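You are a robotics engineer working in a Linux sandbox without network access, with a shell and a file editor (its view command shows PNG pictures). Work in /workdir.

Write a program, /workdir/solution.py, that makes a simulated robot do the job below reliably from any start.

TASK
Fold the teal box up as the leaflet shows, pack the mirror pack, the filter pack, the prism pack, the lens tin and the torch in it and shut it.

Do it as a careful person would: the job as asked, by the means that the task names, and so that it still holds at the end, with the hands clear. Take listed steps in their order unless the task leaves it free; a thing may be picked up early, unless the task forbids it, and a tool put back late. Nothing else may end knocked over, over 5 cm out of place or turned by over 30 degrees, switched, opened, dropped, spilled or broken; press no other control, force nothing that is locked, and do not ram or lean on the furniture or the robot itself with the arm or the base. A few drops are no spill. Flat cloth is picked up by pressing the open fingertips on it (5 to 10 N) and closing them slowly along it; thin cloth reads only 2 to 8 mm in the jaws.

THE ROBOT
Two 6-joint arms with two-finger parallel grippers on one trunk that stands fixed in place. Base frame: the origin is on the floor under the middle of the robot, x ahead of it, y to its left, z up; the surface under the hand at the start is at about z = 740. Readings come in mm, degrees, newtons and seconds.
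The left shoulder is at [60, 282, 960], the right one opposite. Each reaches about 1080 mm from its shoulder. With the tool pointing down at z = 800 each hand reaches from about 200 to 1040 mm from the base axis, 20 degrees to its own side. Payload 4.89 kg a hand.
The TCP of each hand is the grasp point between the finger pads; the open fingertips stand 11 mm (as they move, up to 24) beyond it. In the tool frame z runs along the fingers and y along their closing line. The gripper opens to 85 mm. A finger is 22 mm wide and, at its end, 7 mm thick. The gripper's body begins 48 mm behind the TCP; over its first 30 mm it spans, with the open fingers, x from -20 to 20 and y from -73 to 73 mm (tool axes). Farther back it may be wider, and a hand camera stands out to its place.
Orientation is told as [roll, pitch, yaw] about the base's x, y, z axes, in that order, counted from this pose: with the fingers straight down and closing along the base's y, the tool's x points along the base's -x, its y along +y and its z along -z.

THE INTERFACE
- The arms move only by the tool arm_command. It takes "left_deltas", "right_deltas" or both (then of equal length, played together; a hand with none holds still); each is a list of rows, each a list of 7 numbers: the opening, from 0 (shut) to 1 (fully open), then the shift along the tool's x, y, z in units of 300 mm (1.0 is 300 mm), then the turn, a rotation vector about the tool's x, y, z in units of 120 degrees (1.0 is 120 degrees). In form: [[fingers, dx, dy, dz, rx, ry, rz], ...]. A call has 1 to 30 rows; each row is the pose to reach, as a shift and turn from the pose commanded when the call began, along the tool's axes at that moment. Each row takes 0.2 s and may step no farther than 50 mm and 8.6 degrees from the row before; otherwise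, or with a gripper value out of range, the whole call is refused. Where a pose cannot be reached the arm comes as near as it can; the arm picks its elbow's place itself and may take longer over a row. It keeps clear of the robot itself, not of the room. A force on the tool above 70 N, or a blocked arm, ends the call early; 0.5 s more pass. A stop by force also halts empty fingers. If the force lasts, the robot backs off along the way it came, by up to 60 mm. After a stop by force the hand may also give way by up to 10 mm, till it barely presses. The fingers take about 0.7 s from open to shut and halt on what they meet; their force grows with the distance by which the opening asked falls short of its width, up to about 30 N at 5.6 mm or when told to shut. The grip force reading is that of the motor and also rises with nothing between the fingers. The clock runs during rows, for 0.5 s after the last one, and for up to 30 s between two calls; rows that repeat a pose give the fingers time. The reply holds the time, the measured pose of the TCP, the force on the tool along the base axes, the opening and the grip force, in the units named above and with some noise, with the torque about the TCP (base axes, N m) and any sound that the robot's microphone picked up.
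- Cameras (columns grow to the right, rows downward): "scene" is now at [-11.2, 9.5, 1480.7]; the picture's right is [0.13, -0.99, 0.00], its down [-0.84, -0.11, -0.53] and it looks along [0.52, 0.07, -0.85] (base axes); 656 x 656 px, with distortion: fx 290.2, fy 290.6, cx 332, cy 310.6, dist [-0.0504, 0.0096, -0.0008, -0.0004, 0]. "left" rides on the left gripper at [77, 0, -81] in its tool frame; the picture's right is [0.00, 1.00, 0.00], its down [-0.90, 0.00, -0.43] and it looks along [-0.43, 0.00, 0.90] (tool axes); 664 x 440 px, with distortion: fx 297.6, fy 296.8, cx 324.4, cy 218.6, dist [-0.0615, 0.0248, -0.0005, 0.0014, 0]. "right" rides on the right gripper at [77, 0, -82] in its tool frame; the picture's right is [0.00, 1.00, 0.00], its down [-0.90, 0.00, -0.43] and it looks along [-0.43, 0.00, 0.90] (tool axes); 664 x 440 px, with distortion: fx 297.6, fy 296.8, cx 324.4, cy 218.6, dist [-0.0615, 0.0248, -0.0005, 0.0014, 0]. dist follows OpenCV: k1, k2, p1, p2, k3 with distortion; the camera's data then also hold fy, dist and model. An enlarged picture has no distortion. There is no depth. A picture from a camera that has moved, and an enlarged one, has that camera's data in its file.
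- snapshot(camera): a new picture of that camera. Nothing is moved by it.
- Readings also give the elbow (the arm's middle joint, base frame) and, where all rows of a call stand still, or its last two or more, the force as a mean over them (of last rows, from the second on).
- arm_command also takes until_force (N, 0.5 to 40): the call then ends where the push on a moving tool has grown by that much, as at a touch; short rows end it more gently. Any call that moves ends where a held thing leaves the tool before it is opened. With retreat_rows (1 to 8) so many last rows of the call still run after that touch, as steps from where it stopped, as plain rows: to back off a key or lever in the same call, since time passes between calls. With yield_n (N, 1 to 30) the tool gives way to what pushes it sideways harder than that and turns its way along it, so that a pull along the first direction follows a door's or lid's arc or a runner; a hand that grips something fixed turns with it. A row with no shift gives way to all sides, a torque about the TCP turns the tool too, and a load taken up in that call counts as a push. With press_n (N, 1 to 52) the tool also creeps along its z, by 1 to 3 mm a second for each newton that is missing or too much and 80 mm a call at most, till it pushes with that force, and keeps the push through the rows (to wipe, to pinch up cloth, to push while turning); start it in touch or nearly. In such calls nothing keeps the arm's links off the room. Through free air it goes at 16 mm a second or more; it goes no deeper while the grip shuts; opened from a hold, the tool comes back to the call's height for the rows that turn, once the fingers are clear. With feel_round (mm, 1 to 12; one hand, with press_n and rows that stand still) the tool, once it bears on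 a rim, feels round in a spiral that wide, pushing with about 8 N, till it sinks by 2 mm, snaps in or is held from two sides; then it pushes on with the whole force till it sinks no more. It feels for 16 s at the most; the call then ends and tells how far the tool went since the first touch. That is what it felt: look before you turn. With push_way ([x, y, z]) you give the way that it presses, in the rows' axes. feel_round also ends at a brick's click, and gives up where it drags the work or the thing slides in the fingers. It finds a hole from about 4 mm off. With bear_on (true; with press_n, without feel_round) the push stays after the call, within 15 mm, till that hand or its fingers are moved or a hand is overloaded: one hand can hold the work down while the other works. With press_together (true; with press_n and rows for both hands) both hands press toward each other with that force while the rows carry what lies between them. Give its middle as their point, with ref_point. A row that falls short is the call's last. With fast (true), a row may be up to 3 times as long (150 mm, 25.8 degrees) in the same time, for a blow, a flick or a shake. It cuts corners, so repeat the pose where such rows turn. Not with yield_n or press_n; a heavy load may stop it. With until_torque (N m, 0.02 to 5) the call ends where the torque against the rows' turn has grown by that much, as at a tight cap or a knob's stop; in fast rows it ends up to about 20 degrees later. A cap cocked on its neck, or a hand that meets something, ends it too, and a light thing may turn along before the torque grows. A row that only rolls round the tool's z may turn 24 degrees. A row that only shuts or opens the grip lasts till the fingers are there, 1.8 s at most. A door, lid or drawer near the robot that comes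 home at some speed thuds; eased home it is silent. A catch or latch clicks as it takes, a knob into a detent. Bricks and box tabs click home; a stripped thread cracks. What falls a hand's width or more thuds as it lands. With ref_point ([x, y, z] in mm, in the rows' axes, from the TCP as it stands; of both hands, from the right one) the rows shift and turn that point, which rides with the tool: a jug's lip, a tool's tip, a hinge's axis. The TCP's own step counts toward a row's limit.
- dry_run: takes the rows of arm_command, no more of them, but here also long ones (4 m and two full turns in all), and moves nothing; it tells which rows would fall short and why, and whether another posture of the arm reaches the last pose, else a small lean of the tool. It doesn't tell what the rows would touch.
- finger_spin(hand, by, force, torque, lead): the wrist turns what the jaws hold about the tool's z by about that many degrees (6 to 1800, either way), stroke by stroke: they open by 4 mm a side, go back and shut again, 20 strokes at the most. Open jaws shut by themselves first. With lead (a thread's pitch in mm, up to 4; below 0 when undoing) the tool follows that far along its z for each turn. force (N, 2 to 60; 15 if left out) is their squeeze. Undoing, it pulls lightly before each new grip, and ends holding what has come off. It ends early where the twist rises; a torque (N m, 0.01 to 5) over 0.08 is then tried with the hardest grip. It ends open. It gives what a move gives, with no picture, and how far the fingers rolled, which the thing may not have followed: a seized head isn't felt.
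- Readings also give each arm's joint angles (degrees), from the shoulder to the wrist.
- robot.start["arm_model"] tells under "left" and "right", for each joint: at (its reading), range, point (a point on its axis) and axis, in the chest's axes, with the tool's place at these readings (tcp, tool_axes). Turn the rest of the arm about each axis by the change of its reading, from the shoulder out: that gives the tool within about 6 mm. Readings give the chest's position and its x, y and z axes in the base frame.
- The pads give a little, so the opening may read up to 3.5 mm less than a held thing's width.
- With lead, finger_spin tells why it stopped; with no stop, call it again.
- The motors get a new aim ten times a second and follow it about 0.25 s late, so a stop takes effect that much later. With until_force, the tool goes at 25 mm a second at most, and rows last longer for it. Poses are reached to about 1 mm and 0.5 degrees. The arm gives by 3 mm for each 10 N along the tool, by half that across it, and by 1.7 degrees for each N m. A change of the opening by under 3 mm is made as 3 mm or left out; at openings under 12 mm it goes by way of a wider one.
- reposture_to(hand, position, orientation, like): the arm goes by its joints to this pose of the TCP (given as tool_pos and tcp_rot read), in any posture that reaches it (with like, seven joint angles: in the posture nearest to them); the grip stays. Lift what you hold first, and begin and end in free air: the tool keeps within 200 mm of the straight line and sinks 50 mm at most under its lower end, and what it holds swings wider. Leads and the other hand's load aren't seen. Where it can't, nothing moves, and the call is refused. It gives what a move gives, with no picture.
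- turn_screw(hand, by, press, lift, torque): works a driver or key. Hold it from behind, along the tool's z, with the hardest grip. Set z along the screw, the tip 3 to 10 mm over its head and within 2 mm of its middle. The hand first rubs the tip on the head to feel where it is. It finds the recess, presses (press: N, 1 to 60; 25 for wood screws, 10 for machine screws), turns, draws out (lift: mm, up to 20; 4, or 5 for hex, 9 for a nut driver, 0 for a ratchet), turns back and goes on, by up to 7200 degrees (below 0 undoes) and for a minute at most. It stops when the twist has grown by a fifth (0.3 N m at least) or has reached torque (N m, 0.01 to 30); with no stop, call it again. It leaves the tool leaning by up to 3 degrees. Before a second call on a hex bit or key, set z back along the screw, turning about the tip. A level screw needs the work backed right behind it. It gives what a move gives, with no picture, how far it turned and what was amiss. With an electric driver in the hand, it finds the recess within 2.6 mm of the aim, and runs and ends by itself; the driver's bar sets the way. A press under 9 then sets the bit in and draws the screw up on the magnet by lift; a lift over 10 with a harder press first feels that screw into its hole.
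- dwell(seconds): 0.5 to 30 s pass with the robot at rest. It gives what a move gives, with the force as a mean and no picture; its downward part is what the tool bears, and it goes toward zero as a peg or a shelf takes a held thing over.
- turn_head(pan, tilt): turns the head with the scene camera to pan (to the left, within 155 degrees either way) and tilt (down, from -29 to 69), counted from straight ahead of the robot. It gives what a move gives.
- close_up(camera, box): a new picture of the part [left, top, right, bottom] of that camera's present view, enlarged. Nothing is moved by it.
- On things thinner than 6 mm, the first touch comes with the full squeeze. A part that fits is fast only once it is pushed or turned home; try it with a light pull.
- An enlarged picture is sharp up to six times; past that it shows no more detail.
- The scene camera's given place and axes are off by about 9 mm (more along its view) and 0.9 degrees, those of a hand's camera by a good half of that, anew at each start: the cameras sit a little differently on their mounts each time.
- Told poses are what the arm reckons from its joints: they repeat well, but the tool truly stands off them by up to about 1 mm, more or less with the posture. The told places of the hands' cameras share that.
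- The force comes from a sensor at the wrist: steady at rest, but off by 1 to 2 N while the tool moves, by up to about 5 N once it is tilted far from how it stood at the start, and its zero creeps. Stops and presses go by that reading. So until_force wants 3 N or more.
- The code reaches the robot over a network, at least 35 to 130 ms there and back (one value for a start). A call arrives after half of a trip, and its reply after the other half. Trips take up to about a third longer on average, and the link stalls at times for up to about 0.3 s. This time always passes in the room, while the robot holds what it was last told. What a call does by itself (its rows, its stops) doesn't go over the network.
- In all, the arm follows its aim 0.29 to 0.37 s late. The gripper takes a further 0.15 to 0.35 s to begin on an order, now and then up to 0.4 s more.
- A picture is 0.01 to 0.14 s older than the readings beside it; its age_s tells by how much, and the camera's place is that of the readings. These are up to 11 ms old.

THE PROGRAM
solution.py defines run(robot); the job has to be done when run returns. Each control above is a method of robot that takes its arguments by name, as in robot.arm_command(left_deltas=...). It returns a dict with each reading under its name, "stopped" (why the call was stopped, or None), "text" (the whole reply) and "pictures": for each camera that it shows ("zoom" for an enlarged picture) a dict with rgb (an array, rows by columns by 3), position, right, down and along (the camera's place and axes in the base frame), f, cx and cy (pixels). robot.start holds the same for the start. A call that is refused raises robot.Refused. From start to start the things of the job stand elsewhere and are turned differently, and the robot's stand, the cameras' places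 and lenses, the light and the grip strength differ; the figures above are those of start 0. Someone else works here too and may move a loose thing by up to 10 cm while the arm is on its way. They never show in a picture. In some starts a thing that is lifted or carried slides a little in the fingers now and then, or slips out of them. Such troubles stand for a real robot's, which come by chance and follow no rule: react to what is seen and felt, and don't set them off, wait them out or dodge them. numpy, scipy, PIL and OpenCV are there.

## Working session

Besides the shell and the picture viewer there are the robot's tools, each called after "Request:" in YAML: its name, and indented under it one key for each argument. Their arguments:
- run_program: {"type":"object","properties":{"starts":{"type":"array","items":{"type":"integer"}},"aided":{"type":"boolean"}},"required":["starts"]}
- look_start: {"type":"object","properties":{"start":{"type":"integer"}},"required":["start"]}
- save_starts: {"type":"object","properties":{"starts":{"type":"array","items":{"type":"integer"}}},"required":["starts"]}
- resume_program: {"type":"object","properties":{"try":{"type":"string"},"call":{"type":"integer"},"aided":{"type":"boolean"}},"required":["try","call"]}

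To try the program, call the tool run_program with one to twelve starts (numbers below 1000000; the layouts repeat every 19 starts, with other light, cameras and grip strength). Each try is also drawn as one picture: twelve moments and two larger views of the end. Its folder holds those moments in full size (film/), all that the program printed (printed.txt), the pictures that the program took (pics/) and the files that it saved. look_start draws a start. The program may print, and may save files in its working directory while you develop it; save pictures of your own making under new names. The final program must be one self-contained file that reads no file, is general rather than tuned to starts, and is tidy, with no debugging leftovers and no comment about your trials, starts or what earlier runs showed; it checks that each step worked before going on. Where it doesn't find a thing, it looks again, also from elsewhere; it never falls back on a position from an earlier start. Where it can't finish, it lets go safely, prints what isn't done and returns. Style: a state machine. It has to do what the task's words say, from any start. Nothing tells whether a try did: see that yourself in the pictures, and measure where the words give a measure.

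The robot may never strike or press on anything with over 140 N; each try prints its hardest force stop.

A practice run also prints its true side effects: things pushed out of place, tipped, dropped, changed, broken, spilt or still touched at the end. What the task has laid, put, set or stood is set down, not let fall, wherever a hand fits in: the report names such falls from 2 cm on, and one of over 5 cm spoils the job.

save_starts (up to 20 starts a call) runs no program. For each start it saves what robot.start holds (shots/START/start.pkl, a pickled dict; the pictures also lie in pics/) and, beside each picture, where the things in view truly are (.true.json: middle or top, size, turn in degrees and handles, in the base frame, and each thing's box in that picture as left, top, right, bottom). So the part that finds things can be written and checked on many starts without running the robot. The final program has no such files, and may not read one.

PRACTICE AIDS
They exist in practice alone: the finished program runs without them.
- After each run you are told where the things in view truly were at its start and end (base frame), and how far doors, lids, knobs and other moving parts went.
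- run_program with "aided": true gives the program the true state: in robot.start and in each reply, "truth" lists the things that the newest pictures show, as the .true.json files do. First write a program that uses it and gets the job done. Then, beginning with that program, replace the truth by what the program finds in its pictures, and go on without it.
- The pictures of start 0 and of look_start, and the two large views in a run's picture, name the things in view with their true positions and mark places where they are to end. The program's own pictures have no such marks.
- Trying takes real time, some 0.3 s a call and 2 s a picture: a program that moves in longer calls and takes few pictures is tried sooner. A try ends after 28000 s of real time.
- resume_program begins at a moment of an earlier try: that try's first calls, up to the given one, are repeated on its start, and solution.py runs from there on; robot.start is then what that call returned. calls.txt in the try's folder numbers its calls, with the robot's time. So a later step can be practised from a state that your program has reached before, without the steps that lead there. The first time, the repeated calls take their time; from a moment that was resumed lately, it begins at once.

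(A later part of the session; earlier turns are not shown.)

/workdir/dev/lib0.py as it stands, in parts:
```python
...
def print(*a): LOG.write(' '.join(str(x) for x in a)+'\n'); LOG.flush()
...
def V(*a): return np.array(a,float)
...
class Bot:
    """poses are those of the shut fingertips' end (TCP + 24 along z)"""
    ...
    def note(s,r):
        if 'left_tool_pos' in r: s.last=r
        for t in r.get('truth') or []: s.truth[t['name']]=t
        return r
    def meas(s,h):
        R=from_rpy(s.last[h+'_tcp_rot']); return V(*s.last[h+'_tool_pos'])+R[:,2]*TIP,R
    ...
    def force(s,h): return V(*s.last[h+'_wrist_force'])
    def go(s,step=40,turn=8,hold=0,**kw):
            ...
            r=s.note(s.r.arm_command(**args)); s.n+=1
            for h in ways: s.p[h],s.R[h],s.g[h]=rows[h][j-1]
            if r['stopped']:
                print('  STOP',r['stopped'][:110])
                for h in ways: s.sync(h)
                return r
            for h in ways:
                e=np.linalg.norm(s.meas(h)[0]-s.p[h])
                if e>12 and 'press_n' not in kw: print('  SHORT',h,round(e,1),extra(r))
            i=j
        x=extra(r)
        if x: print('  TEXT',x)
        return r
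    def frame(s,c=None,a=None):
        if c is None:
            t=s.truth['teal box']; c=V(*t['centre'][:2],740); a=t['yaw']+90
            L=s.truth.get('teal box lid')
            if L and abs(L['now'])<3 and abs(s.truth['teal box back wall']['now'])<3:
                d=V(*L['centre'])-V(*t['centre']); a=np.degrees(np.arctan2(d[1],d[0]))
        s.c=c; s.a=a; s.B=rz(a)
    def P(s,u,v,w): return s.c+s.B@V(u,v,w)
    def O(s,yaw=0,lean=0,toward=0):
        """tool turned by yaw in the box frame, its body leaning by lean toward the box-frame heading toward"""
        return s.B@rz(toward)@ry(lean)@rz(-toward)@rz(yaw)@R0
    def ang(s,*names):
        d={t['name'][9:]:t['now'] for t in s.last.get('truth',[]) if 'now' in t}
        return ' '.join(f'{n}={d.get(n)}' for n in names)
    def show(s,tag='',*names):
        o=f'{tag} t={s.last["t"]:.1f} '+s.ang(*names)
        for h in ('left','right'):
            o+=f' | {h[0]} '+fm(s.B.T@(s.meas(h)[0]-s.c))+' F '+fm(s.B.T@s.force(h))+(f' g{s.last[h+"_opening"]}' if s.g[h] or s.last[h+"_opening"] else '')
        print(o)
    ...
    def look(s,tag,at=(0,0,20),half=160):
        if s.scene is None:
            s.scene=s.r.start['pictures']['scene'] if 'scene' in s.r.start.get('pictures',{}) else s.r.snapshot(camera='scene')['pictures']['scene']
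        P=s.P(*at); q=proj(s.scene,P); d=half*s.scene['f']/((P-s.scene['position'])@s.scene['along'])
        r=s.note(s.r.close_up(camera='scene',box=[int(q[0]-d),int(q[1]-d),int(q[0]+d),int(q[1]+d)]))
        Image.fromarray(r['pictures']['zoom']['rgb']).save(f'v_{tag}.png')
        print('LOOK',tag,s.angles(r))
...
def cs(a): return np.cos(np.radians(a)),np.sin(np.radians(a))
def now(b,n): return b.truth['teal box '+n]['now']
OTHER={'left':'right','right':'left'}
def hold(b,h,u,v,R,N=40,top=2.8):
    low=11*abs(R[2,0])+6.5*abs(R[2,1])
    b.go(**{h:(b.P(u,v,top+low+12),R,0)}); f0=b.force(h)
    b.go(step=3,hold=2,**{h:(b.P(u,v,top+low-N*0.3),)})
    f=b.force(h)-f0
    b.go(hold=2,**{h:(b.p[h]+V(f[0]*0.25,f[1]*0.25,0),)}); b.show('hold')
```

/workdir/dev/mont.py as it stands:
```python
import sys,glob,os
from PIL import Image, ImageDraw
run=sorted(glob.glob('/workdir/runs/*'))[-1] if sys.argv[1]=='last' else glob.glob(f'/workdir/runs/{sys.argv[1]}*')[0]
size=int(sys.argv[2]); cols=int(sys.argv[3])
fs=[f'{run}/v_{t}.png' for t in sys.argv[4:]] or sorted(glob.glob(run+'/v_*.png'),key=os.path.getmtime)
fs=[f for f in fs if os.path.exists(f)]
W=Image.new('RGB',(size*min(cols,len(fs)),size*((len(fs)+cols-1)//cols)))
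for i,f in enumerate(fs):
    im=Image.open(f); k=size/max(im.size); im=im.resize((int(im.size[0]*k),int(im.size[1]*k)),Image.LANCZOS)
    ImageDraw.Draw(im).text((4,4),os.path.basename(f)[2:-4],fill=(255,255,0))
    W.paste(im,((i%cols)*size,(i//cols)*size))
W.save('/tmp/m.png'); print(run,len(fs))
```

```bash
cd /workdir; python3 - <<'E'
s=open('dev/lib0.py').read()
i=s.index('def hold(b')
s=s[:i]+'''def servo(b,h,f0,want,axes=(1,1,1),n=4,c=0.33,tol=2.0,lim=14):
    """shift the command until the force on the tool (less f0) is want (base axes)"""
    for k in range(n):
        e=(b.force(h)-f0-want)*np.array(axes)
        if np.linalg.norm(e)<tol: break
        d=e*c; d*=min(1,lim/np.linalg.norm(d))
        b.go(step=3,hold=1,**{h:(b.p[h]+d,)})
def hold(b,h,u,v,R,N=40,top=2.8):
    low=11*abs(R[2,0])+6.5*abs(R[2,1])
    b.go(hold=2,**{h:(b.P(u,v,top+low+12),R,0)}); f0=b.force(h)
    b.go(step=4,hold=1,**{h:(b.P(u,v,top+low-N*0.25),)})
    servo(b,h,f0,V(0,0,N),axes=(0.6,0.6,1),tol=3); b.show('hold')
def up(b,h,d=60):
    for k in range(2):
        z=b.meas(h)[0][2]+d if k==0 else z
        r=b.go(step=15,**{h:(V(b.p[h][0],b.p[h][1],z),)})
        if not r['stopped']: break
def lift(b,h,hinge,out,L,R,N,angles,name,ease=0.5):
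    """hinge: (u,v) on the crease; out: unit (u,v) toward the free edge"""
    H=b.P(hinge[0],hinge[1],0); o=b.B@V(out[0],out[1],0); Z=V(0,0,1)
    b.go(**{h:(H+o*(L+11+6)+Z*12,R,0)})
    b.go(step=4,hold=2,**{h:(H+o*(L+11+6)-Z*0.2,)}); f0=b.force(h)
    b.go(step=2,hold=1,**{h:(H+o*(L+11-N*0.25)-Z*0.2,)})
    for k in range(3):
        e=(b.force(h)-f0)@o-N
        if abs(e)<0.1*N: break
        b.go(step=2,hold=1,**{h:(b.p[h]+o*e*0.35,)})
    b.show('push',name)
    m=b.meas(h)[0]; pre=(m-b.p[h])@o; H=H+o*((m-H)@o-11-L)
    print('   preload',round(pre,1))
    for group in angles:
        w=[]
        for a in group:
            c,s=cs(a); k=pre*(1-ease*np.clip((a-20)/40,0,1))
            w.append((H+o*(11+(L-k)*c+1.4*s)+Z*((L-0.6*k)*s-0.2),))
        b.go(step=3,hold=1,**{h:w}); b.show(f'a{a}',*name.split(','))
'''
open('dev/lib0.py','w').write(s)
E
cat > dev/e4.py <<'E'
def run(robot):
    b=Bot(robot); b.frame(); S='left side'
    b.go(left=(b.P(0,160,100),b.O(-90),0),right=(b.P(0,-30,100),b.O(90,20,-90),0))
    hold(b,'right',0,-30,b.O(90,20,-90))
    lift(b,'left',(0,86.5),(0,1),48.3,b.O(-90),24,[[5,10],[15,20],[25,30],[35,40,45],[50,55,60]],S)
    if now(b,S)<40: return
    b.go(left=(b.P(0,150,37),),hold=2); b.show('free',S)
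    b.go(left=(b.P(0,150,15),))
    def at(a,r=40):
        c,s=cs(a); return (b.P(0,86.5+11+r*c+1.4*s,1.4+r*s-1.4*c),)
    b.go(left=[(b.P(0,125,15),),(b.P(0,110,30),)],step=6,hold=2); b.show('under',S)
    for a,wait in [(90,0),(90,0),(90,20),(90,0),(110,0),(120,0),(130,0),(130,0),(130,20),(145,0)]:
        b.go(left=[at(x) for x in range(90,a+1,5)],step=6,hold=2); b.show(f'to {a}',S)
        if wait: b.note(robot.dwell(seconds=wait)); b.show('held',S)
        if a==145: b.look('over')
        b.go(left=[at(x) for x in range(a,89,-10)]+[(b.P(0,135,40),)],step=8,hold=2); print('      free',b.ang(S))
    for k in range(3):
        b.note(robot.dwell(seconds=20)); b.show('wait',S)
    b.look('end')
E
cat dev/lib0.py dev/e4.py > solution.py
```

```text
(no output)
```

Request:
run_program:
  starts: [0]
  aided: true

```text
start 0: the program ran to its end; ended at 28 s after 16 calls; force stops 0; side effects: kit box is still touched; picture: runs/010_start0/film.png
truly, at the start (base frame, mm): teal box middle [476.0, 216.0, 741.0], turned -80.0 degrees; mirror pack middle [486.0, -93.0, 753.0], turned -90.0 degrees; teal box inside top [478.0, 216.0, 743.0], turned -80.0 degrees; filter pack middle [486.0, -183.0, 752.0], turned -90.0 degrees; prism pack middle [401.0, -93.0, 755.0], turned -90.0 degrees; lens tin middle [401.0, -183.0, 753.0], turned -90.0 degrees; torch middle [316.0, -137.0, 753.0], turned -90.0 degrees; blue cloth middle [611.0, -359.0, 766.0], its own corners [[733.0, -355.0, 745.0], [625.0, -395.0, 745.0], [490.0, -385.0, 764.0], [623.0, -365.0, 792.0]], 20% lying open; cream goods tray middle [401.0, -138.0, 746.0], turned -90.0 degrees; grey tray middle [635.0, -385.0, 752.0], turned 180.0 degrees; teal box lid middle [699.0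, 254.0, 741.0], turned to 0.0 degrees (shut 90.0, open 0.0); teal box left lid wing middle [686.0, 353.0, 741.0], turned to 0.0 degrees (shut 90.0, open 0.0); teal box back wall middle [590.0, 235.0, 741.0], turned to -0.0 degrees (shut 90.0, open 0.0); teal box left back ear middle [571.0, 344.0, 741.0], turned to 0.0 degrees (shut 90.0, open 0.0); teal box right lid wing middle [719.0, 155.0, 741.0], turned to 0.0 degrees (shut 90.0, open 0.0); teal box lid flap middle [804.0, 271.0, 741.0], turned to 0.0 degrees (shut 90.0, open 0.0)
truly, at the end (base frame, mm): teal box middle [477.0, 214.0, 741.0], turned -80.0 degrees; mirror pack middle [486.0, -93.0, 753.0], turned -90.0 degrees; teal box inside top [478.0, 214.0, 743.0], turned -80.0 degrees; filter pack middle [486.0, -183.0, 752.0], turned -90.0 degrees; prism pack middle [401.0, -93.0, 755.0], turned -90.0 degrees; lens tin middle [401.0, -183.0, 753.0], turned -90.0 degrees; torch middle [316.0, -137.0, 753.0], turned -90.0 degrees; teal box left side middle [458.0, 323.0, 743.0], turned to 3.1 degrees (shut 90.0, open 0.0); teal box right side middle [495.0, 105.0, 741.0], turned to 0.1 degrees (shut 90.0, open 0.0); teal box front wall middle [363.0, 195.0, 742.0], turned to 0.0 degrees (shut 90.0, open 0.0); teal box back wall middle [591.0, 233.0, 741.0], turned to 0.1 degrees (shut 90.0, open 0.0); teal box left back ear middle [572.0, 342.0, 743.0], turned to 0.1 degrees (shut 90.0, open 0.0); teal box left front ear middle [343.0, 304.0, 743.0], turned to -0.0 degrees (shut 90.0, open 0.0); teal box right back ear middle [609.0, 124.0, 741.0], turned to 0.1 degrees (shut 90.0, open 0.0); teal box right front ear middle [379.0, 86.0, 742.0], turned to 0.0 degrees (shut 90.0, open 0.0); teal box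 wall top middle [336.0, 190.0, 742.0], turned to -0.0 degrees (shut 90.0, open 0.0)
truly, parts that move: teal box lid turns from 90 (shut) to 0 (open) degrees: 0 at the start, 0 to 0 on the way, 0 at the end; teal box left lid wing turns from 90 (shut) to 0 (open) degrees: 0 at the start, 0 to 0 on the way, 0 at the end; teal box back wall turns from 90 (shut) to 0 (open) degrees: -0 at the start, -0 to 0.1 on the way, 0.1 at the end; teal box left back ear turns from 90 (shut) to 0 (open) degrees: 0 at the start, 0 to 0.1 on the way, 0.1 at the end; teal box right lid wing turns from 90 (shut) to 0 (open) degrees: 0 at the start, 0 to 0 on the way, 0 at the end; teal box lid flap turns from 90 (shut) to 0 (open) degrees: 0 at the start, 0 to 0 on the way, 0 at the end; teal box left side turns from 90 (shut) to 0 (open) degrees: 0 at the start, 0 to 18.4 on the way, 3.1 at the end; teal box right side turns from 90 (shut) to 0 (open) degrees: 0 at the start, 0 to 0.1 on the way, 0.1 at the end
```

```bash
cd /workdir; cat $(ls -d runs/* | tail -1)/log.txt; python3 dev/mont.py last 500 3
```

```text
  SHORT right 15.6 
  SHORT right 18.5 
  SHORT right 19.6 
hold t=11.3  | l -0.7,159.5,100.0 F 0.6,-0.1,0.1 | r 0.2,-29.8,5.8 F -2.1,-1.7,39.1
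push t=18.9 left side=0.0 | l -0.1,144.2,0.1 F 1.5,23.2,1.4 | r 0.5,-31.6,5.8 F -1.8,-5.4,39.5
   preload 7.0
a10 t=20.6 left side=8.9 | l -0.0,143.2,7.4 F -0.1,21.5,-0.5 | r 0.5,-31.9,5.8 F -1.8,-6.3,39.7
a20 t=22.3 left side=18.4 | l -0.0,141.3,15.1 F -0.5,21.2,0.3 | r 0.5,-32.2,5.8 F -1.8,-6.6,39.7
a30 t=24.1 left side=3.1 | l 0.0,132.6,22.2 F -0.1,0.0,-0.4 | r 0.6,-32.1,5.8 F -1.7,-6.1,39.3
a45 t=26.2 left side=3.1 | l -0.8,127.2,32.1 F -0.0,0.3,-0.1 | r 0.6,-32.1,5.8 F -1.6,-5.9,39.3
a60 t=28.3 left side=3.1 | l -0.0,119.2,40.4 F 0.1,0.8,-0.5 | r 0.6,-32.1,5.8 F -1.9,-6.2,39.5Traceback (most recent call last):
    fh = fp.fileno()
         ^^^^^^^^^
AttributeError: '_idat' object has no attribute 'fileno'

During handling of the above exception, another exception occurred:

Traceback (most recent call last):
  File "/workdir/dev/mont.py", line 12, in <module>
    W.save('/tmp/m.png'); print(run,len(fs))
    ~~~~~~^^^^^^^^^^^^^^
ValueError: cannot write empty image
```

```bash
cd /workdir; sed -i "s/if e>12 and 'press_n' not in kw/if e>6+0.6*np.linalg.norm(s.force(h))/" dev/lib0.py; python3 - <<'E'
s=open('dev/lib0.py').read()
i=s.index('def lift(b')
s=s[:i]+'''def short(o): return 57*(0.995-np.sqrt(1-(o/114-0.101)**2))
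def lift(b,h,hinge,out,L,cam,N,name,rise=6.):
    """hinge: (u,v) on the crease; out: unit (u,v) toward the free edge; returns pose maker"""
    H=b.P(hinge[0],hinge[1],0); o=b.B@V(out[0],out[1],0); Z=V(0,0,1); e=np.cross(Z,o)
    x=o*cam; R=np.column_stack([x,np.cross(-Z,x),-Z]); W=92.
    def pose(ar,az,br=None,bz=None):
        if br is None: br,bz=ar,az
        y=e*W+o*(ar-br)+Z*(az-bz); y/=np.linalg.norm(y)
        xx=np.cross(y,Z); xx/=np.linalg.norm(xx); xx*=np.sign(xx@x); y*=np.sign(y@R[:,1])
        Q=np.column_stack([xx,y,np.cross(xx,y)])
        return (H+o*((ar+br)/2+11)+Z*((az+bz)/2)+Q[:,2]*short(85),Q,1)
    b.go(**{h:pose(L+7,15)})
    b.go(step=4,hold=1,**{h:pose(L+5,-0.4,L+12,0.8)}); f0=b.force(h)
    p=N*0.4
    b.go(step=2,hold=1,**{h:pose(L-p,-0.4,L+4,0.8)}); b.show('push',name)
    b.go(step=1,hold=1,**{h:pose(L-p,rise,L+4,0.5)}); b.show('A up',name)
    b.go(step=1,turn=1.5,hold=1,**{h:[pose(L-p,rise,L-p,0.5),pose(L+4,rise,L-p,0.5)]}); b.show('B in',name)
    b.go(step=1,turn=1.5,hold=1,**{h:[pose(L+4,0.5,L-p,0.5),pose(L-p,0.5)]}); b.show('both',name)
    return pose,p
'''
open('dev/lib0.py','w').write(s)
E
cat > dev/e4.py <<'E'
def run(robot):
    b=Bot(robot); b.frame(); S='left side'
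    b.go(left=(b.P(0,160,100),b.O(-90),1),right=(b.P(0,-30,100),b.O(90,20,-90),0))
    hold(b,'right',0,-30,b.O(90,20,-90),30)
    pose,p=lift(b,'left',(0,86.5),(0,1),48.3,1,12,S)
    for g in [[10,15],[20,25],[30,35,40],[45,50,55,60]]:
        b.go(step=3,hold=1,left=[pose((48.3-p)*cs(a)[0],(48.3-p)*cs(a)[1]-5.5) for a in g]); b.show(f'a{g[-1]}',S)
    if now(b,S)<40: return
    def at(a,r=40):
        c,s=cs(a); return pose(r*c+1.4*s,1.4+r*s-1.4*c)
    b.go(left=pose(55,30),hold=2); b.show('free',S)
    b.go(left=[pose(55,10),pose(25,15),pose(15,25)],step=6,hold=2); b.show('under',S)
    for a,wait in [(90,0),(90,0),(90,20),(90,0),(110,0),(120,0),(130,0),(130,0),(130,20),(145,0)]:
        b.go(left=[at(x) for x in range(90,a+1,5)],step=6,hold=2); b.show(f'to {a}',S)
        if wait: b.note(robot.dwell(seconds=wait)); b.show('held',S)
        if a==145: b.look('over')
        b.go(left=[at(x) for x in range(a,89,-10)]+[pose(38,36)],step=8,hold=2); print('      free',b.ang(S))
    for k in range(3):
        b.note(robot.dwell(seconds=20)); b.show('wait',S)
    b.look('end')
E
cat dev/lib0.py dev/e4.py > solution.py
```

```text
(no output)
```

Request:
run_program:
  starts: [0]
  aided: true

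```text
start 0: the program ran to its end; ended at 200 s after 44 calls; force stops 0; side effects: kit box is still touched; picture: runs/011_start0/film.png
truly, at the start (base frame, mm): teal box middle [476.0, 216.0, 741.0], turned -80.0 degrees; mirror pack middle [486.0, -93.0, 753.0], turned -90.0 degrees; teal box inside top [478.0, 216.0, 743.0], turned -80.0 degrees; filter pack middle [486.0, -183.0, 752.0], turned -90.0 degrees; prism pack middle [401.0, -93.0, 755.0], turned -90.0 degrees; lens tin middle [401.0, -183.0, 753.0], turned -90.0 degrees; torch middle [316.0, -137.0, 753.0], turned -90.0 degrees; blue cloth middle [611.0, -359.0, 766.0], its own corners [[733.0, -355.0, 745.0], [625.0, -395.0, 745.0], [490.0, -385.0, 764.0], [623.0, -365.0, 792.0]], 20% lying open; cream goods tray middle [401.0, -138.0, 746.0], turned -90.0 degrees; grey tray middle [635.0, -385.0, 752.0], turned 180.0 degrees; teal box lid middle [699.0, 254.0, 741.0], turned to 0.0 degrees (shut 90.0, open 0.0); teal box left lid wing middle [686.0, 353.0, 741.0], turned to 0.0 degrees (shut 90.0, open 0.0); teal box back wall middle [590.0, 235.0, 741.0], turned to -0.0 degrees (shut 90.0, open 0.0); teal box left back ear middle [571.0, 344.0, 741.0], turned to 0.0 degrees (shut 90.0, open 0.0); teal box right lid wing middle [719.0, 155.0, 741.0], turned to 0.0 degrees (shut 90.0, open 0.0); teal box lid flap middle [804.0, 271.0, 741.0], turned to 0.0 degrees (shut 90.0, open 0.0)
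truly, at the end (base frame, mm): teal box middle [477.0, 215.0, 741.0], turned -80.0 degrees; mirror pack middle [486.0, -93.0, 753.0], turned -90.0 degrees; teal box inside top [478.0, 216.0, 743.0], turned -80.0 degrees; filter pack middle [486.0, -183.0, 752.0], turned -90.0 degrees; prism pack middle [401.0, -93.0, 755.0], turned -90.0 degrees; lens tin middle [401.0, -183.0, 753.0], turned -90.0 degrees; torch middle [316.0, -137.0, 753.0], turned -90.0 degrees; teal box left side middle [459.0, 318.0, 758.0], turned to 43.8 degrees (shut 90.0, open 0.0); teal box right side middle [495.0, 106.0, 742.0], turned to 0.2 degrees (shut 90.0, open 0.0); teal box left back ear middle [573.0, 337.0, 758.0], turned to 0.0 degrees (shut 90.0, open 0.0); teal box left front ear middle [343.0, 298.0, 758.0], turned to -0.0 degrees (shut 90.0, open 0.0); teal box back wall middle [591.0, 235.0, 741.0], turned to 0.1 degrees (shut 90.0, open 0.0); teal box front wall middle [362.0, 196.0, 742.0], turned to 0.0 degrees (shut 90.0, open 0.0); teal box right back ear middle [609.0, 126.0, 742.0], turned to 0.2 degrees (shut 90.0, open 0.0); teal box right front ear middle [379.0, 87.0, 742.0], turned to 0.0 degrees (shut 90.0, open 0.0); teal box wall top middle [335.0, 191.0, 742.0], turned to -0.0 degrees (shut 90.0, open 0.0)
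truly, parts that move: teal box lid turns from 90 (shut) to 0 (open) degrees: 0 at the start, 0 to 0 on the way, 0 at the end; teal box left lid wing turns from 90 (shut) to 0 (open) degrees: 0 at the start, 0 to 0 on the way, 0 at the end; teal box back wall turns from 90 (shut) to 0 (open) degrees: -0 at the start, -0 to 0.1 on the way, 0.1 at the end; teal box left back ear turns from 90 (shut) to 0 (open) degrees: 0 at the start, 0 to 0.1 on the way, 0 at the end; teal box right lid wing turns from 90 (shut) to 0 (open) degrees: 0 at the start, 0 to 0 on the way, 0 at the end; teal box lid flap turns from 90 (shut) to 0 (open) degrees: 0 at the start, 0 to 0 on the way, 0 at the end; teal box left side turns from 90 (shut) to 0 (open) degrees: 0 at the start, 0 to 88 on the way, 43.8 at the end; teal box right side turns from 90 (shut) to 0 (open) degrees: 0 at the start, 0 to 0.2 on the way, 0.2 at the end
```

```bash
cd /workdir; cat $(ls -d runs/* | tail -1)/log.txt; python3 dev/mont.py last 500 3 2>&1 | tail -1
```

```text
hold t=10.3  | l -0.3,159.6,100.2 F 0.6,0.4,0.2 g85.2 | r 0.5,-30.7,6.0 F -1.3,-0.5,29.2
push t=15.3 left side=-0.0 | l -0.3,149.1,-12.3 F -2.3,13.4,3.1 g85.2 | r 0.5,-30.8,6.0 F -1.5,-1.0,28.9
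A up t=17.0 left side=6.3 | l -1.2,148.3,-10.1 F -2.7,11.3,-1.0 g85.2 | r 0.7,-31.4,5.9 F -1.3,-2.6,29.2
B in t=19.9 left side=5.9 | l 0.2,148.3,-10.2 F 2.0,10.6,-1.1 g85.2 | r 0.7,-31.5,5.9 F -1.5,-3.1,29.1
both t=22.4 left side=5.8 | l 0.0,144.5,-12.9 F 0.5,13.0,-1.0 g85.2 | r 0.8,-31.6,5.9 F -1.7,-3.2,29.1
a15 t=24.0 left side=11.9 | l -0.1,143.7,-7.8 F 1.7,15.9,-1.8 g85.2 | r 0.7,-32.0,5.8 F -1.9,-4.3,29.4
a25 t=25.7 left side=21.0 | l -0.4,141.3,-0.7 F 1.9,15.8,-0.3 g85.2 | r 0.9,-32.3,5.9 F -1.8,-4.7,29.3
a40 t=27.8 left side=36.9 | l 0.1,135.2,10.9 F -2.1,16.7,5.3 g85.5 | r 1.0,-32.5,5.9 F -1.4,-5.4,29.0
a60 t=30.3 left side=60.8 | l 0.4,120.7,21.0 F 0.0,8.5,4.5 g85.2 | r 0.9,-32.6,5.9 F -1.6,-5.0,29.1
free t=31.7 left side=27.8 | l -0.3,151.9,17.7 F 0.0,-0.5,-0.1 g85.2 | r 0.9,-32.6,5.9 F -1.5,-4.2,28.9
under t=35.4 left side=71.1 | l -0.8,112.9,11.3 F 0.8,3.9,-1.8 g85.2 | r 1.0,-32.6,5.9 F -1.7,-5.4,29.3
to 90 t=37.3 left side=88.0 | l -0.3,99.3,27.3 F -0.4,3.9,-2.2 g84.8 | r 1.0,-32.6,5.9 F -1.7,-5.1,29.3
      free left side=44.0
to 90 t=42.1 left side=44.0 | l -0.6,98.7,28.2 F 0.0,0.6,-0.2 g85.2 | r 1.0,-32.6,5.9 F -1.5,-4.7,28.6
      free left side=44.0
to 90 t=47.0 left side=44.0 | l -0.1,98.6,28.5 F 0.0,0.7,-0.2 g85.2 | r 1.1,-32.5,5.9 F -1.3,-4.3,29.0
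held t=67.6 left side=43.9 | l -0.1,98.6,28.5 F 0.2,0.6,-0.1 g85.2 | r 1.1,-32.3,6.0 F -1.0,-3.8,28.7
      free left side=43.9
to 90 t=72.4 left side=43.9 | l -0.7,98.2,28.0 F -0.2,0.7,0.1 g85.2 | r 1.1,-32.2,6.0 F -1.2,-4.0,28.8
      free left side=43.9
to 110 t=78.1 left side=43.9 | l -0.4,84.8,26.8 F -0.2,0.5,0.4 g85.2 | r 1.1,-32.2,6.0 F -1.0,-3.8,28.8
      free left side=43.9
to 120 t=84.5 left side=43.9 | l -0.3,78.2,23.8 F 0.2,0.4,0.4 g85.2 | r 1.1,-32.1,6.0 F -0.7,-3.4,28.9
      free left side=43.9
to 130 t=91.6 left side=43.9 | l -0.6,72.4,19.9 F -0.3,0.6,0.2 g85.2 | r 1.1,-32.1,6.0 F -0.9,-3.5,28.6
      free left side=43.9
to 130 t=98.8 left side=43.9 | l -0.4,72.4,19.5 F 0.0,0.7,0.3 g85.2 | r 1.1,-32.0,6.0 F -0.8,-3.2,28.7
      free left side=43.9
to 130 t=106.1 left side=43.9 | l -0.6,72.8,20.0 F 0.2,0.4,0.4 g85.2 | r 1.1,-32.0,6.0 F -1.1,-3.2,28.5
held t=126.7 left side=43.9 | l -0.6,72.8,20.0 F 0.3,0.2,0.2 g85.2 | r 1.2,-31.7,6.0 F -0.8,-3.0,28.6
      free left side=43.9
to 145 t=134.5 left side=43.9 | l -0.3,64.8,12.8 F -0.2,0.2,0.0 g85.2 | r 1.2,-31.7,6.0 F -0.7,-2.3,28.5
LOOK over back wall 0, front wall 0, left back ear 0, left front ear -0, left side 44, right back ear 0, right front ear 0, right side 0, wall top -0 | box [477.0, 215.0, 741.0] -80.0 tilt 0
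      free left side=43.9
wait t=159.0 left side=43.8 | l -0.6,135.3,22.8 F -0.1,-0.2,0.2 g85.2 | r 1.3,-31.4,5.7 F -0.4,-2.3,28.5
wait t=179.6 left side=43.8 | l -0.6,135.3,22.8 F -0.1,0.0,0.1 g85.2 | r 1.3,-31.3,5.7 F -0.1,-1.8,28.7
wait t=200.2 left side=43.8 | l -0.6,135.3,22.8 F -0.0,-0.2,0.3 g85.2 | r 1.3,-31.2,5.7 F -0.3,-1.5,28.4
LOOK end back wall 0, front wall 0, left back ear 0, left front ear -0, left side 44, right back ear 0, right front ear 0, right side 0, wall top -0 | box [477.0, 215.0, 741.0] -80.0 tilt 0
/workdir/runs/011_start0 2
```

```bash
cd /workdir; python3 - <<'E'
s=open('dev/e4.py').read()
i=s.index("    b.go(left=pose(55,30),hold=2)")
s=s[:i]+'''    b.go(left=pose(55,30),hold=2); b.show('free',S)
    for a,wait in [(90,0),(90,0),(90,20),(110,0),(130,0),(130,0),(130,20),(145,0),(160,0),(160,20),(172,0)]:
        b.go(left=[pose(52,12),pose(25,15),pose(12,25)]+[at(x) for x in list(range(90,a,8))+[a]],step=10,hold=2); b.show(f'to {a}',S)
        if wait: b.note(robot.dwell(seconds=wait)); b.show('held',S)
        if a==172: b.look('over')
        b.go(left=[at(x) for x in range(a,89,-10)]+[pose(15,28),pose(52,20)],step=12,hold=2); print('      free',b.ang(S))
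    for k in range(3):
        b.note(robot.dwell(seconds=20)); print('wait',b.ang(S))
    b.look('end')
'''
open('dev/e4.py','w').write(s)
E
cat dev/lib0.py dev/e4.py > solution.py
```

```text
(no output)
```

Request:
run_program:
  starts: [0]
  aided: true

```text
start 0: the program ran to its end; ended at 233 s after 47 calls; force stops 0; side effects: kit box is still touched; picture: runs/012_start0/film.png
truly, at the start (base frame, mm): teal box middle [476.0, 216.0, 741.0], turned -80.0 degrees; mirror pack middle [486.0, -93.0, 753.0], turned -90.0 degrees; teal box inside top [478.0, 216.0, 743.0], turned -80.0 degrees; filter pack middle [486.0, -183.0, 752.0], turned -90.0 degrees; prism pack middle [401.0, -93.0, 755.0], turned -90.0 degrees; lens tin middle [401.0, -183.0, 753.0], turned -90.0 degrees; torch middle [316.0, -137.0, 753.0], turned -90.0 degrees; blue cloth middle [611.0, -359.0, 766.0], its own corners [[733.0, -355.0, 745.0], [625.0, -395.0, 745.0], [490.0, -385.0, 764.0], [623.0, -365.0, 792.0]], 20% lying open; cream goods tray middle [401.0, -138.0, 746.0], turned -90.0 degrees; grey tray middle [635.0, -385.0, 752.0], turned 180.0 degrees; teal box lid middle [699.0, 254.0, 741.0], turned to 0.0 degrees (shut 90.0, open 0.0); teal box left lid wing middle [686.0, 353.0, 741.0], turned to 0.0 degrees (shut 90.0, open 0.0); teal box back wall middle [590.0, 235.0, 741.0], turned to -0.0 degrees (shut 90.0, open 0.0); teal box left back ear middle [571.0, 344.0, 741.0], turned to 0.0 degrees (shut 90.0, open 0.0); teal box right lid wing middle [719.0, 155.0, 741.0], turned to 0.0 degrees (shut 90.0, open 0.0); teal box lid flap middle [804.0, 271.0, 741.0], turned to 0.0 degrees (shut 90.0, open 0.0)
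truly, at the end (base frame, mm): teal box middle [477.0, 215.0, 741.0], turned -80.0 degrees; mirror pack middle [486.0, -93.0, 753.0], turned -90.0 degrees; teal box inside top [479.0, 216.0, 743.0], turned -80.0 degrees; filter pack middle [486.0, -183.0, 752.0], turned -90.0 degrees; prism pack middle [401.0, -93.0, 755.0], turned -90.0 degrees; lens tin middle [401.0, -183.0, 753.0], turned -90.0 degrees; torch middle [316.0, -137.0, 753.0], turned -90.0 degrees; teal box left side middle [463.0, 298.0, 766.0], turned to 95.3 degrees (shut 90.0, open 0.0); teal box right side middle [496.0, 106.0, 742.0], turned to 0.2 degrees (shut 90.0, open 0.0); teal box left front ear middle [351.0, 299.0, 767.0], turned to -41.8 degrees (shut 90.0, open 0.0); teal box left back ear middle [567.0, 334.0, 767.0], turned to -41.8 degrees (shut 90.0, open 0.0); teal box front wall middle [363.0, 196.0, 742.0], turned to 0.0 degrees (shut 90.0, open 0.0); teal box back wall middle [591.0, 235.0, 741.0], turned to 0.1 degrees (shut 90.0, open 0.0); teal box right back ear middle [609.0, 126.0, 742.0], turned to 0.2 degrees (shut 90.0, open 0.0); teal box right front ear middle [380.0, 87.0, 742.0], turned to 0.0 degrees (shut 90.0, open 0.0); teal box wall top middle [336.0, 191.0, 742.0], turned to -0.0 degrees (shut 90.0, open 0.0)
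truly, parts that move: teal box lid turns from 90 (shut) to 0 (open) degrees: 0 at the start, 0 to 0 on the way, 0 at the end; teal box left lid wing turns from 90 (shut) to 0 (open) degrees: 0 at the start, 0 to 0 on the way, 0 at the end; teal box back wall turns from 90 (shut) to 0 (open) degrees: -0 at the start, -0 to 0.1 on the way, 0.1 at the end; teal box left back ear turns from 90 (shut) to 0 (open) degrees: 0 at the start, -78.6 to 0 on the way, -41.8 at the end; teal box right lid wing turns from 90 (shut) to 0 (open) degrees: 0 at the start, 0 to 0 on the way, 0 at the end; teal box lid flap turns from 90 (shut) to 0 (open) degrees: 0 at the start, 0 to 0 on the way, 0 at the end; teal box left side turns from 90 (shut) to 0 (open) degrees: 0 at the start, 0 to 161 on the way, 95.3 at the end; teal box right side turns from 90 (shut) to 0 (open) degrees: 0 at the start, 0 to 0.2 on the way, 0.2 at the end
```

```bash
cd /workdir; tail -n +9 $(ls -d runs/* | tail -1)/log.txt | cut -c1-130; python3 dev/mont.py last 500 3 2>&1 | tail -1
```

```text
a60 t=29.6 left side=60.5 | l 0.5,121.2,20.8 F 0.0,7.9,4.6 g85.2 | r 0.6,-31.3,6.0 F -1.7,-5.3,29.1
free t=30.9 left side=27.9 | l -0.8,152.0,17.1 F -0.2,-0.3,0.0 g85.2 | r 0.6,-31.3,6.1 F -1.6,-4.8,29.3
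to 90 t=33.8 left side=88.0 | l -0.7,99.2,27.8 F -0.1,3.6,-2.6 g84.8 | r 0.7,-31.9,6.0 F -1.9,-6.6,29.2
      free left side=44.1
to 90 t=39.1 left side=88.4 | l -0.1,99.2,28.3 F 0.7,3.7,-2.2 g85.2 | r 0.7,-31.7,6.0 F -1.6,-6.4,29.2
      free left side=46.8
to 90 t=44.3 left side=88.7 | l 0.2,98.9,27.9 F -0.1,4.0,-2.1 g85.2 | r 0.7,-31.6,6.0 F -1.5,-6.3,29.2
held t=64.9 left side=88.9 | l 0.1,98.8,27.9 F -0.1,3.6,-2.0 g85.2 | r 0.8,-31.4,6.0 F -1.3,-5.8,28.7
      free left side=51.5
to 110 t=70.8 left side=107.4 | l -0.2,85.9,26.8 F -1.2,4.8,-0.6 g85.2 | r 0.8,-31.3,6.0 F -1.3,-5.4,28.8
      free left side=57.1
to 130 t=77.4 left side=127.5 | l 0.0,73.1,20.8 F 0.1,4.8,1.1 g85.2 | r 0.9,-31.4,6.0 F -1.1,-5.4,29.2
      free left side=66.1
to 130 t=84.4 left side=128.0 | l -0.1,72.9,20.7 F -1.8,3.9,1.6 g85.2 | r 0.9,-31.3,6.0 F -1.0,-5.0,28.8
      free left side=70.0
to 130 t=91.5 left side=128.1 | l -0.0,73.1,20.5 F -1.1,3.6,2.1 g85.2 | r 0.9,-31.1,6.1 F -1.1,-5.0,28.8
held t=112.1 left side=128.3 | l 0.2,73.1,20.5 F -0.9,3.7,1.8 g85.2 | r 0.9,-31.0,6.1 F -0.6,-4.4,28.4
      free left side=76.1
to 145 t=119.5 left side=140.5 | l -0.1,66.3,14.9 F -0.6,7.4,5.3 g85.2 | r 0.9,-31.0,6.1 F -0.6,-4.4,28.5
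      free left side=79.6
to 160 t=127.6 left side=150.5 | l 0.1,62.5,8.7 F -1.3,10.8,15.1 g85.5 | r 1.0,-31.0,6.1 F -0.3,-4.3,28.8
      free left side=84.5
to 160 t=136.0 left side=154.7 | l -0.2,60.9,6.4 F -0.4,6.1,8.7 g85.5 | r 1.0,-30.9,6.1 F -0.3,-4.0,28.5
held t=156.6 left side=156.5 | l -0.2,60.5,5.5 F 0.2,4.7,6.2 g85.5 | r 1.0,-30.9,6.1 F -0.0,-4.4,28.6
      free left side=93.6
to 172 t=166.2 left side=161.0 | l -0.2,58.9,2.1 F -1.9,8.6,18.9 g85.5 | r 1.0,-30.8,6.1 F 0.6,-3.8,28.3
LOOK over back wall 0, front wall 0, left back ear -79, left front ear -79, left side 161, right back ear 0, right front ear 0, ri
      free left side=95.4
wait left side=95.4
wait left side=95.4
wait left side=95.3
LOOK end back wall 0, front wall 0, left back ear -42, left front ear -42, left side 95, right back ear 0, right front ear 0, righ
/workdir/runs/012_start0 2
```

```bash
cd /workdir
cat >> dev/lib0.py <<'E'
def unit(v): return v/np.linalg.norm(v)
def frame_of(b,x,z):
    z=unit(b.B@z); x=b.B@x; x=unit(x-z*(x@z)); return np.column_stack([x,np.cross(z,x),z])
def side(b,h,sg,top=134,wait=10):
    S=h+' side'
    pose,p=lift(b,h,(0,86.5*sg),(0,sg),48.3,1,12,S)
    def at(a,r=40):
        c,s=cs(a); return pose(r*c+1.4*s,1.4+r*s-1.4*c)
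    b.go(step=4,**{h:[pose((48.3-p)*cs(a)[0],(48.3-p)*cs(a)[1]-5.5) for a in range(10,51,5)]+[pose(12,30)]})
    b.go(step=6,hold=1,**{h:[at(x) for x in list(range(90,top,8))+[top]]}); b.show('over',S,h+' front ear')
    if wait: b.note(b.r.dwell(seconds=wait))
    b.go(step=12,hold=1,**{h:[at(x) for x in range(top,89,-10)]+[pose(15,38),pose(30,42)]}); print('   free',b.ang(S,h+' front ear',h+' back ear'))
    b.go(**{h:pose(30,90)})
def ear(b,h,sg,end,th,psi,wait=0,r=44,s0=18):
    name=h+(' back' if end>0 else ' front')+' ear'
    c,s=cs(th); A=V(0,sg*c,s); n=V(0,-sg*s,c); e=V(end,0,0); O=V(end*88,sg*86.5,1.4)+A*s0
    R=frame_of(b,-n,-A)
    def at(a,r=r): c,s=cs(a); return (b.P(*(O+r*(e*c+n*s))),R,0)
    b.go(**{h:(at(-28)[0]+V(0,0,60),R,0)},hold=1); b.go(**{h:at(-28)})
    b.go(step=8,hold=1,**{h:[at(a) for a in list(range(-20,psi-18,10))+[psi-18]]}); b.show('ear',name,h+' side')
    if wait: b.note(b.r.dwell(seconds=wait))
    b.go(step=15,hold=1,**{h:[at(a) for a in range(psi-18,50,-15)]+[(at(55)[0]+V(0,0,60),)]}); print('   free',b.ang(name,h+' side'))
E
cat > dev/e6.py <<'E'
def run(robot):
    b=Bot(robot); b.frame()
    RR=b.O(90,20,-90); RL=b.O(-90,20,90)
    b.go(left=(b.P(0,160,100),b.O(-90),1),right=(b.P(0,-30,100),RR,0))
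    hold(b,'right',0,-30,RR,30); side(b,'left',1,134,30); up(b,'right',100)
    b.frame()
    b.go(right=(b.P(0,-160,100),b.O(90),1),left=(b.P(0,30,100),RL,0))
    hold(b,'left',0,30,RL,30); side(b,'right',-1,138,10)
    ear(b,'right',-1,-1,now(b,'right side'),165); ear(b,'right',-1,1,now(b,'right side'),175)
    up(b,'left',100); b.frame()
    b.go(left=(b.P(0,160,100),b.O(-90),0),right=(b.P(0,-30,100),RR,0))
    hold(b,'right',0,-30,RR,15)
    ear(b,'left',1,1,now(b,'left side'),165,10); ear(b,'left',1,-1,now(b,'left side'),175,5)
    up(b,'right',100)
    b.go(left=(b.P(0,260,140),b.O(-90),0),right=(b.P(0,-230,140),RR,0))
    b.look('end',half=200)
E
cat dev/lib0.py dev/e6.py > solution.py
```

```text
(no output)
```

Request:
run_program:
  starts: [0]
  aided: true

```text
start 0: the program ran to its end; ended at 183 s after 61 calls; force stops 0; side effects: none; picture: runs/013_start0/film.png
truly, at the start (base frame, mm): teal box middle [476.0, 216.0, 741.0], turned -80.0 degrees; mirror pack middle [486.0, -93.0, 753.0], turned -90.0 degrees; teal box inside top [478.0, 216.0, 743.0], turned -80.0 degrees; filter pack middle [486.0, -183.0, 752.0], turned -90.0 degrees; prism pack middle [401.0, -93.0, 755.0], turned -90.0 degrees; lens tin middle [401.0, -183.0, 753.0], turned -90.0 degrees; torch middle [316.0, -137.0, 753.0], turned -90.0 degrees; blue cloth middle [611.0, -359.0, 766.0], its own corners [[733.0, -355.0, 745.0], [625.0, -395.0, 745.0], [490.0, -385.0, 764.0], [623.0, -365.0, 792.0]], 20% lying open; cream goods tray middle [401.0, -138.0, 746.0], turned -90.0 degrees; grey tray middle [635.0, -385.0, 752.0], turned 180.0 degrees; teal box lid middle [699.0, 254.0, 741.0], turned to 0.0 degrees (shut 90.0, open 0.0); teal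 box left lid wing middle [686.0, 353.0, 741.0], turned to 0.0 degrees (shut 90.0, open 0.0); teal box back wall middle [590.0, 235.0, 741.0], turned to -0.0 degrees (shut 90.0, open 0.0); teal box left back ear middle [571.0, 344.0, 741.0], turned to 0.0 degrees (shut 90.0, open 0.0); teal box right lid wing middle [719.0, 155.0, 741.0], turned to 0.0 degrees (shut 90.0, open 0.0); teal box lid flap middle [804.0, 271.0, 741.0], turned to 0.0 degrees (shut 90.0, open 0.0)
truly, at the end (base frame, mm): teal box middle [476.0, 215.0, 742.0], turned -80.0 degrees; mirror pack middle [486.0, -93.0, 753.0], turned -90.0 degrees; teal box inside top [478.0, 216.0, 743.0], turned -80.0 degrees; filter pack middle [486.0, -183.0, 752.0], turned -90.0 degrees; prism pack middle [401.0, -93.0, 755.0], turned -90.0 degrees; lens tin middle [401.0, -183.0, 753.0], turned -90.0 degrees; torch middle [316.0, -137.0, 753.0], turned -90.0 degrees; teal box right side middle [493.0, 121.0, 764.0], turned to 67.7 degrees (shut 90.0, open 0.0); teal box right back ear middle [575.0, 161.0, 774.0], turned to 90.9 degrees (shut 90.0, open 0.0); cream goods tray middle [401.0, -138.0, 746.0], turned -90.0 degrees; teal box right front ear middle [399.0, 132.0, 775.0], turned to 85.4 degrees (shut 90.0, open 0.0); teal box left side middle [460.0, 307.0, 765.0], turned to 74.1 degrees (shut 90.0, open 0.0); teal box left front ear middle [344.0, 287.0, 765.0], turned to -0.0 degrees (shut 90.0, open 0.0); teal box left back ear middle [548.0, 296.0, 772.0], turned to 96.5 degrees (shut 90.0, open 0.0); teal box back wall middle [590.0, 235.0, 742.0], turned to -0.0 degrees (shut 90.0, open 0.0); teal box front wall middle [362.0, 195.0, 742.0], turned to 0.0 degrees (shut 90.0, open 0.0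)
truly, parts that move: teal box lid turns from 90 (shut) to 0 (open) degrees: 0 at the start, 0 to 0 on the way, -0 at the end; teal box left lid wing turns from 90 (shut) to 0 (open) degrees: 0 at the start, 0 to 0 on the way, 0 at the end; teal box back wall turns from 90 (shut) to 0 (open) degrees: -0 at the start, -0 to 0.1 on the way, -0 at the end; teal box left back ear turns from 90 (shut) to 0 (open) degrees: 0 at the start, 0 to 161.6 on the way, 96.5 at the end; teal box right lid wing turns from 90 (shut) to 0 (open) degrees: 0 at the start, 0 to 0 on the way, 0 at the end; teal box lid flap turns from 90 (shut) to 0 (open) degrees: 0 at the start, 0 to 0 on the way, 0 at the end; teal box left side turns from 90 (shut) to 0 (open) degrees: 0 at the start, 0 to 132.2 on the way, 74.1 at the end; teal box right side turns from 90 (shut) to 0 (open) degrees: 0 at the start, 0 to 134.4 on the way, 67.7 at the end
```

```bash
cd /workdir; R=$(ls -d runs/* | tail -1); cat $R/log.txt | cut -c1-200; tail -2 $R/calls.txt; python3 dev/mont.py last 600 3 2>&1 | tail -1
```

```text
hold t=10.5  | l -0.8,159.3,100.1 F 0.3,0.0,0.1 g85.2 | r -0.3,-29.9,6.0 F -1.8,-0.5,29.0
push t=15.5 left side=0.0 | l 0.1,149.4,-12.5 F -1.5,12.0,0.4 g85.2 | r -0.3,-29.9,6.0 F -1.6,-1.3,29.2
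A up t=17.2 left side=6.3 | l -1.2,148.5,-10.4 F -2.8,12.3,-1.3 g85.2 | r -0.1,-30.3,6.0 F -1.6,-2.2,29.3
B in t=20.1 left side=6.3 | l 0.2,148.4,-10.4 F 2.1,9.2,-1.1 g85.2 | r 0.0,-30.6,5.9 F -1.5,-3.1,29.4
both t=22.6 left side=6.4 | l 0.0,144.5,-12.8 F 0.5,13.6,-1.1 g85.2 | r 0.1,-30.8,5.9 F -1.6,-3.2,29.3
over t=28.9 left side=131.8 left front ear=-0.0 | l -0.2,71.2,18.6 F 1.6,4.4,1.7 g85.2 | r 0.2,-31.1,5.9 F -1.8,-4.3,29.1
   free left side=78.6 left front ear=0.0 left back ear=0.0
hold t=74.1  | l 0.8,29.9,6.0 F -2.3,-1.5,28.8 | r -0.8,-160.3,100.4 F 0.3,-0.1,-0.4 g84.8
push t=79.0 right side=0.0 | l 0.9,30.1,6.0 F -1.9,-0.4,28.6 | r -0.7,-149.4,-12.5 F -0.0,-10.6,0.4 g84.8
A up t=80.8 right side=5.8 | l 0.9,30.3,6.0 F -2.0,-0.2,28.5 | r 0.6,-148.6,-10.4 F 1.1,-7.4,-2.1 g84.8
B in t=83.7 right side=5.8 | l 1.1,30.5,6.0 F -1.4,0.7,28.4 | r -0.8,-148.5,-10.3 F -2.6,-8.4,-1.6 g85.2
both t=86.2 right side=5.7 | l 1.2,30.5,6.0 F -1.5,1.1,28.6 | r -0.4,-144.6,-13.1 F 0.9,-8.4,-1.6 g85.2
over t=92.5 right side=134.2 right front ear=-0.2 | l 1.4,30.8,5.9 F -1.3,2.0,28.1 | r -0.5,-70.8,17.0 F -0.2,-4.4,2.5 g84.8
   free right side=79.6 right front ear=-0.5 right back ear=-0.5
ear t=114.3 right front ear=163.7 right side=74.5 | l 1.5,30.7,6.0 F -0.8,1.8,28.2 | r -51.2,-66.1,23.7 F -0.2,0.3,0.0
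   free right front ear=85.5 right side=73.8
ear t=125.6 right back ear=172.0 right side=67.9 | l 1.4,30.6,6.0 F -0.8,1.6,28.2 | r 47.4,-74.8,24.2 F 0.4,1.2,1.3
   free right back ear=90.9 right side=67.7
hold t=138.8  | l 0.6,159.8,99.6 F -0.0,-0.7,-0.1 | r 0.2,-30.2,6.0 F -1.0,-1.1,14.2
ear t=146.3 left back ear=161.6 left side=74.1 | l 51.9,66.1,23.6 F 0.4,-0.5,-0.1 | r 0.2,-30.2,6.0 F -0.7,-1.3,14.0
   free left back ear=96.5 left side=74.1
  SHORT left 31.1 left hand out of reach, approached as far as the arm can: row 2 (row 2: the arm would meet the robot's body; short by 31.0 mm and 0.0 degrees)
  TEXT left hand out of reach, approached as far as the arm can: row 2 (row 2: the arm would meet the robot's body; short by 31.0 mm and 0.0 degrees)
  SHORT left 31.0 
ear t=169.1 left front ear=-0.0 left side=74.1 | l -48.3,75.0,54.4 F 0.2,0.1,-0.7 | r 0.3,-30.1,6.0 F -0.6,1.1,16.1
  SHORT left 31.3 
   free left front ear=-0.0 left side=74.1
  SHORT left 31.2 
LOOK end back wall -0, front wall 0, left back ear 96, left front ear -0, left side 74, right back ear 91, right front ear 85, right side 68 | box [476.0, 215.0, 742.0] -80.0 tilt 0
60 182.7 s arm_command
61 182.8 s close_up
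/workdir/runs/013_start0 1
```

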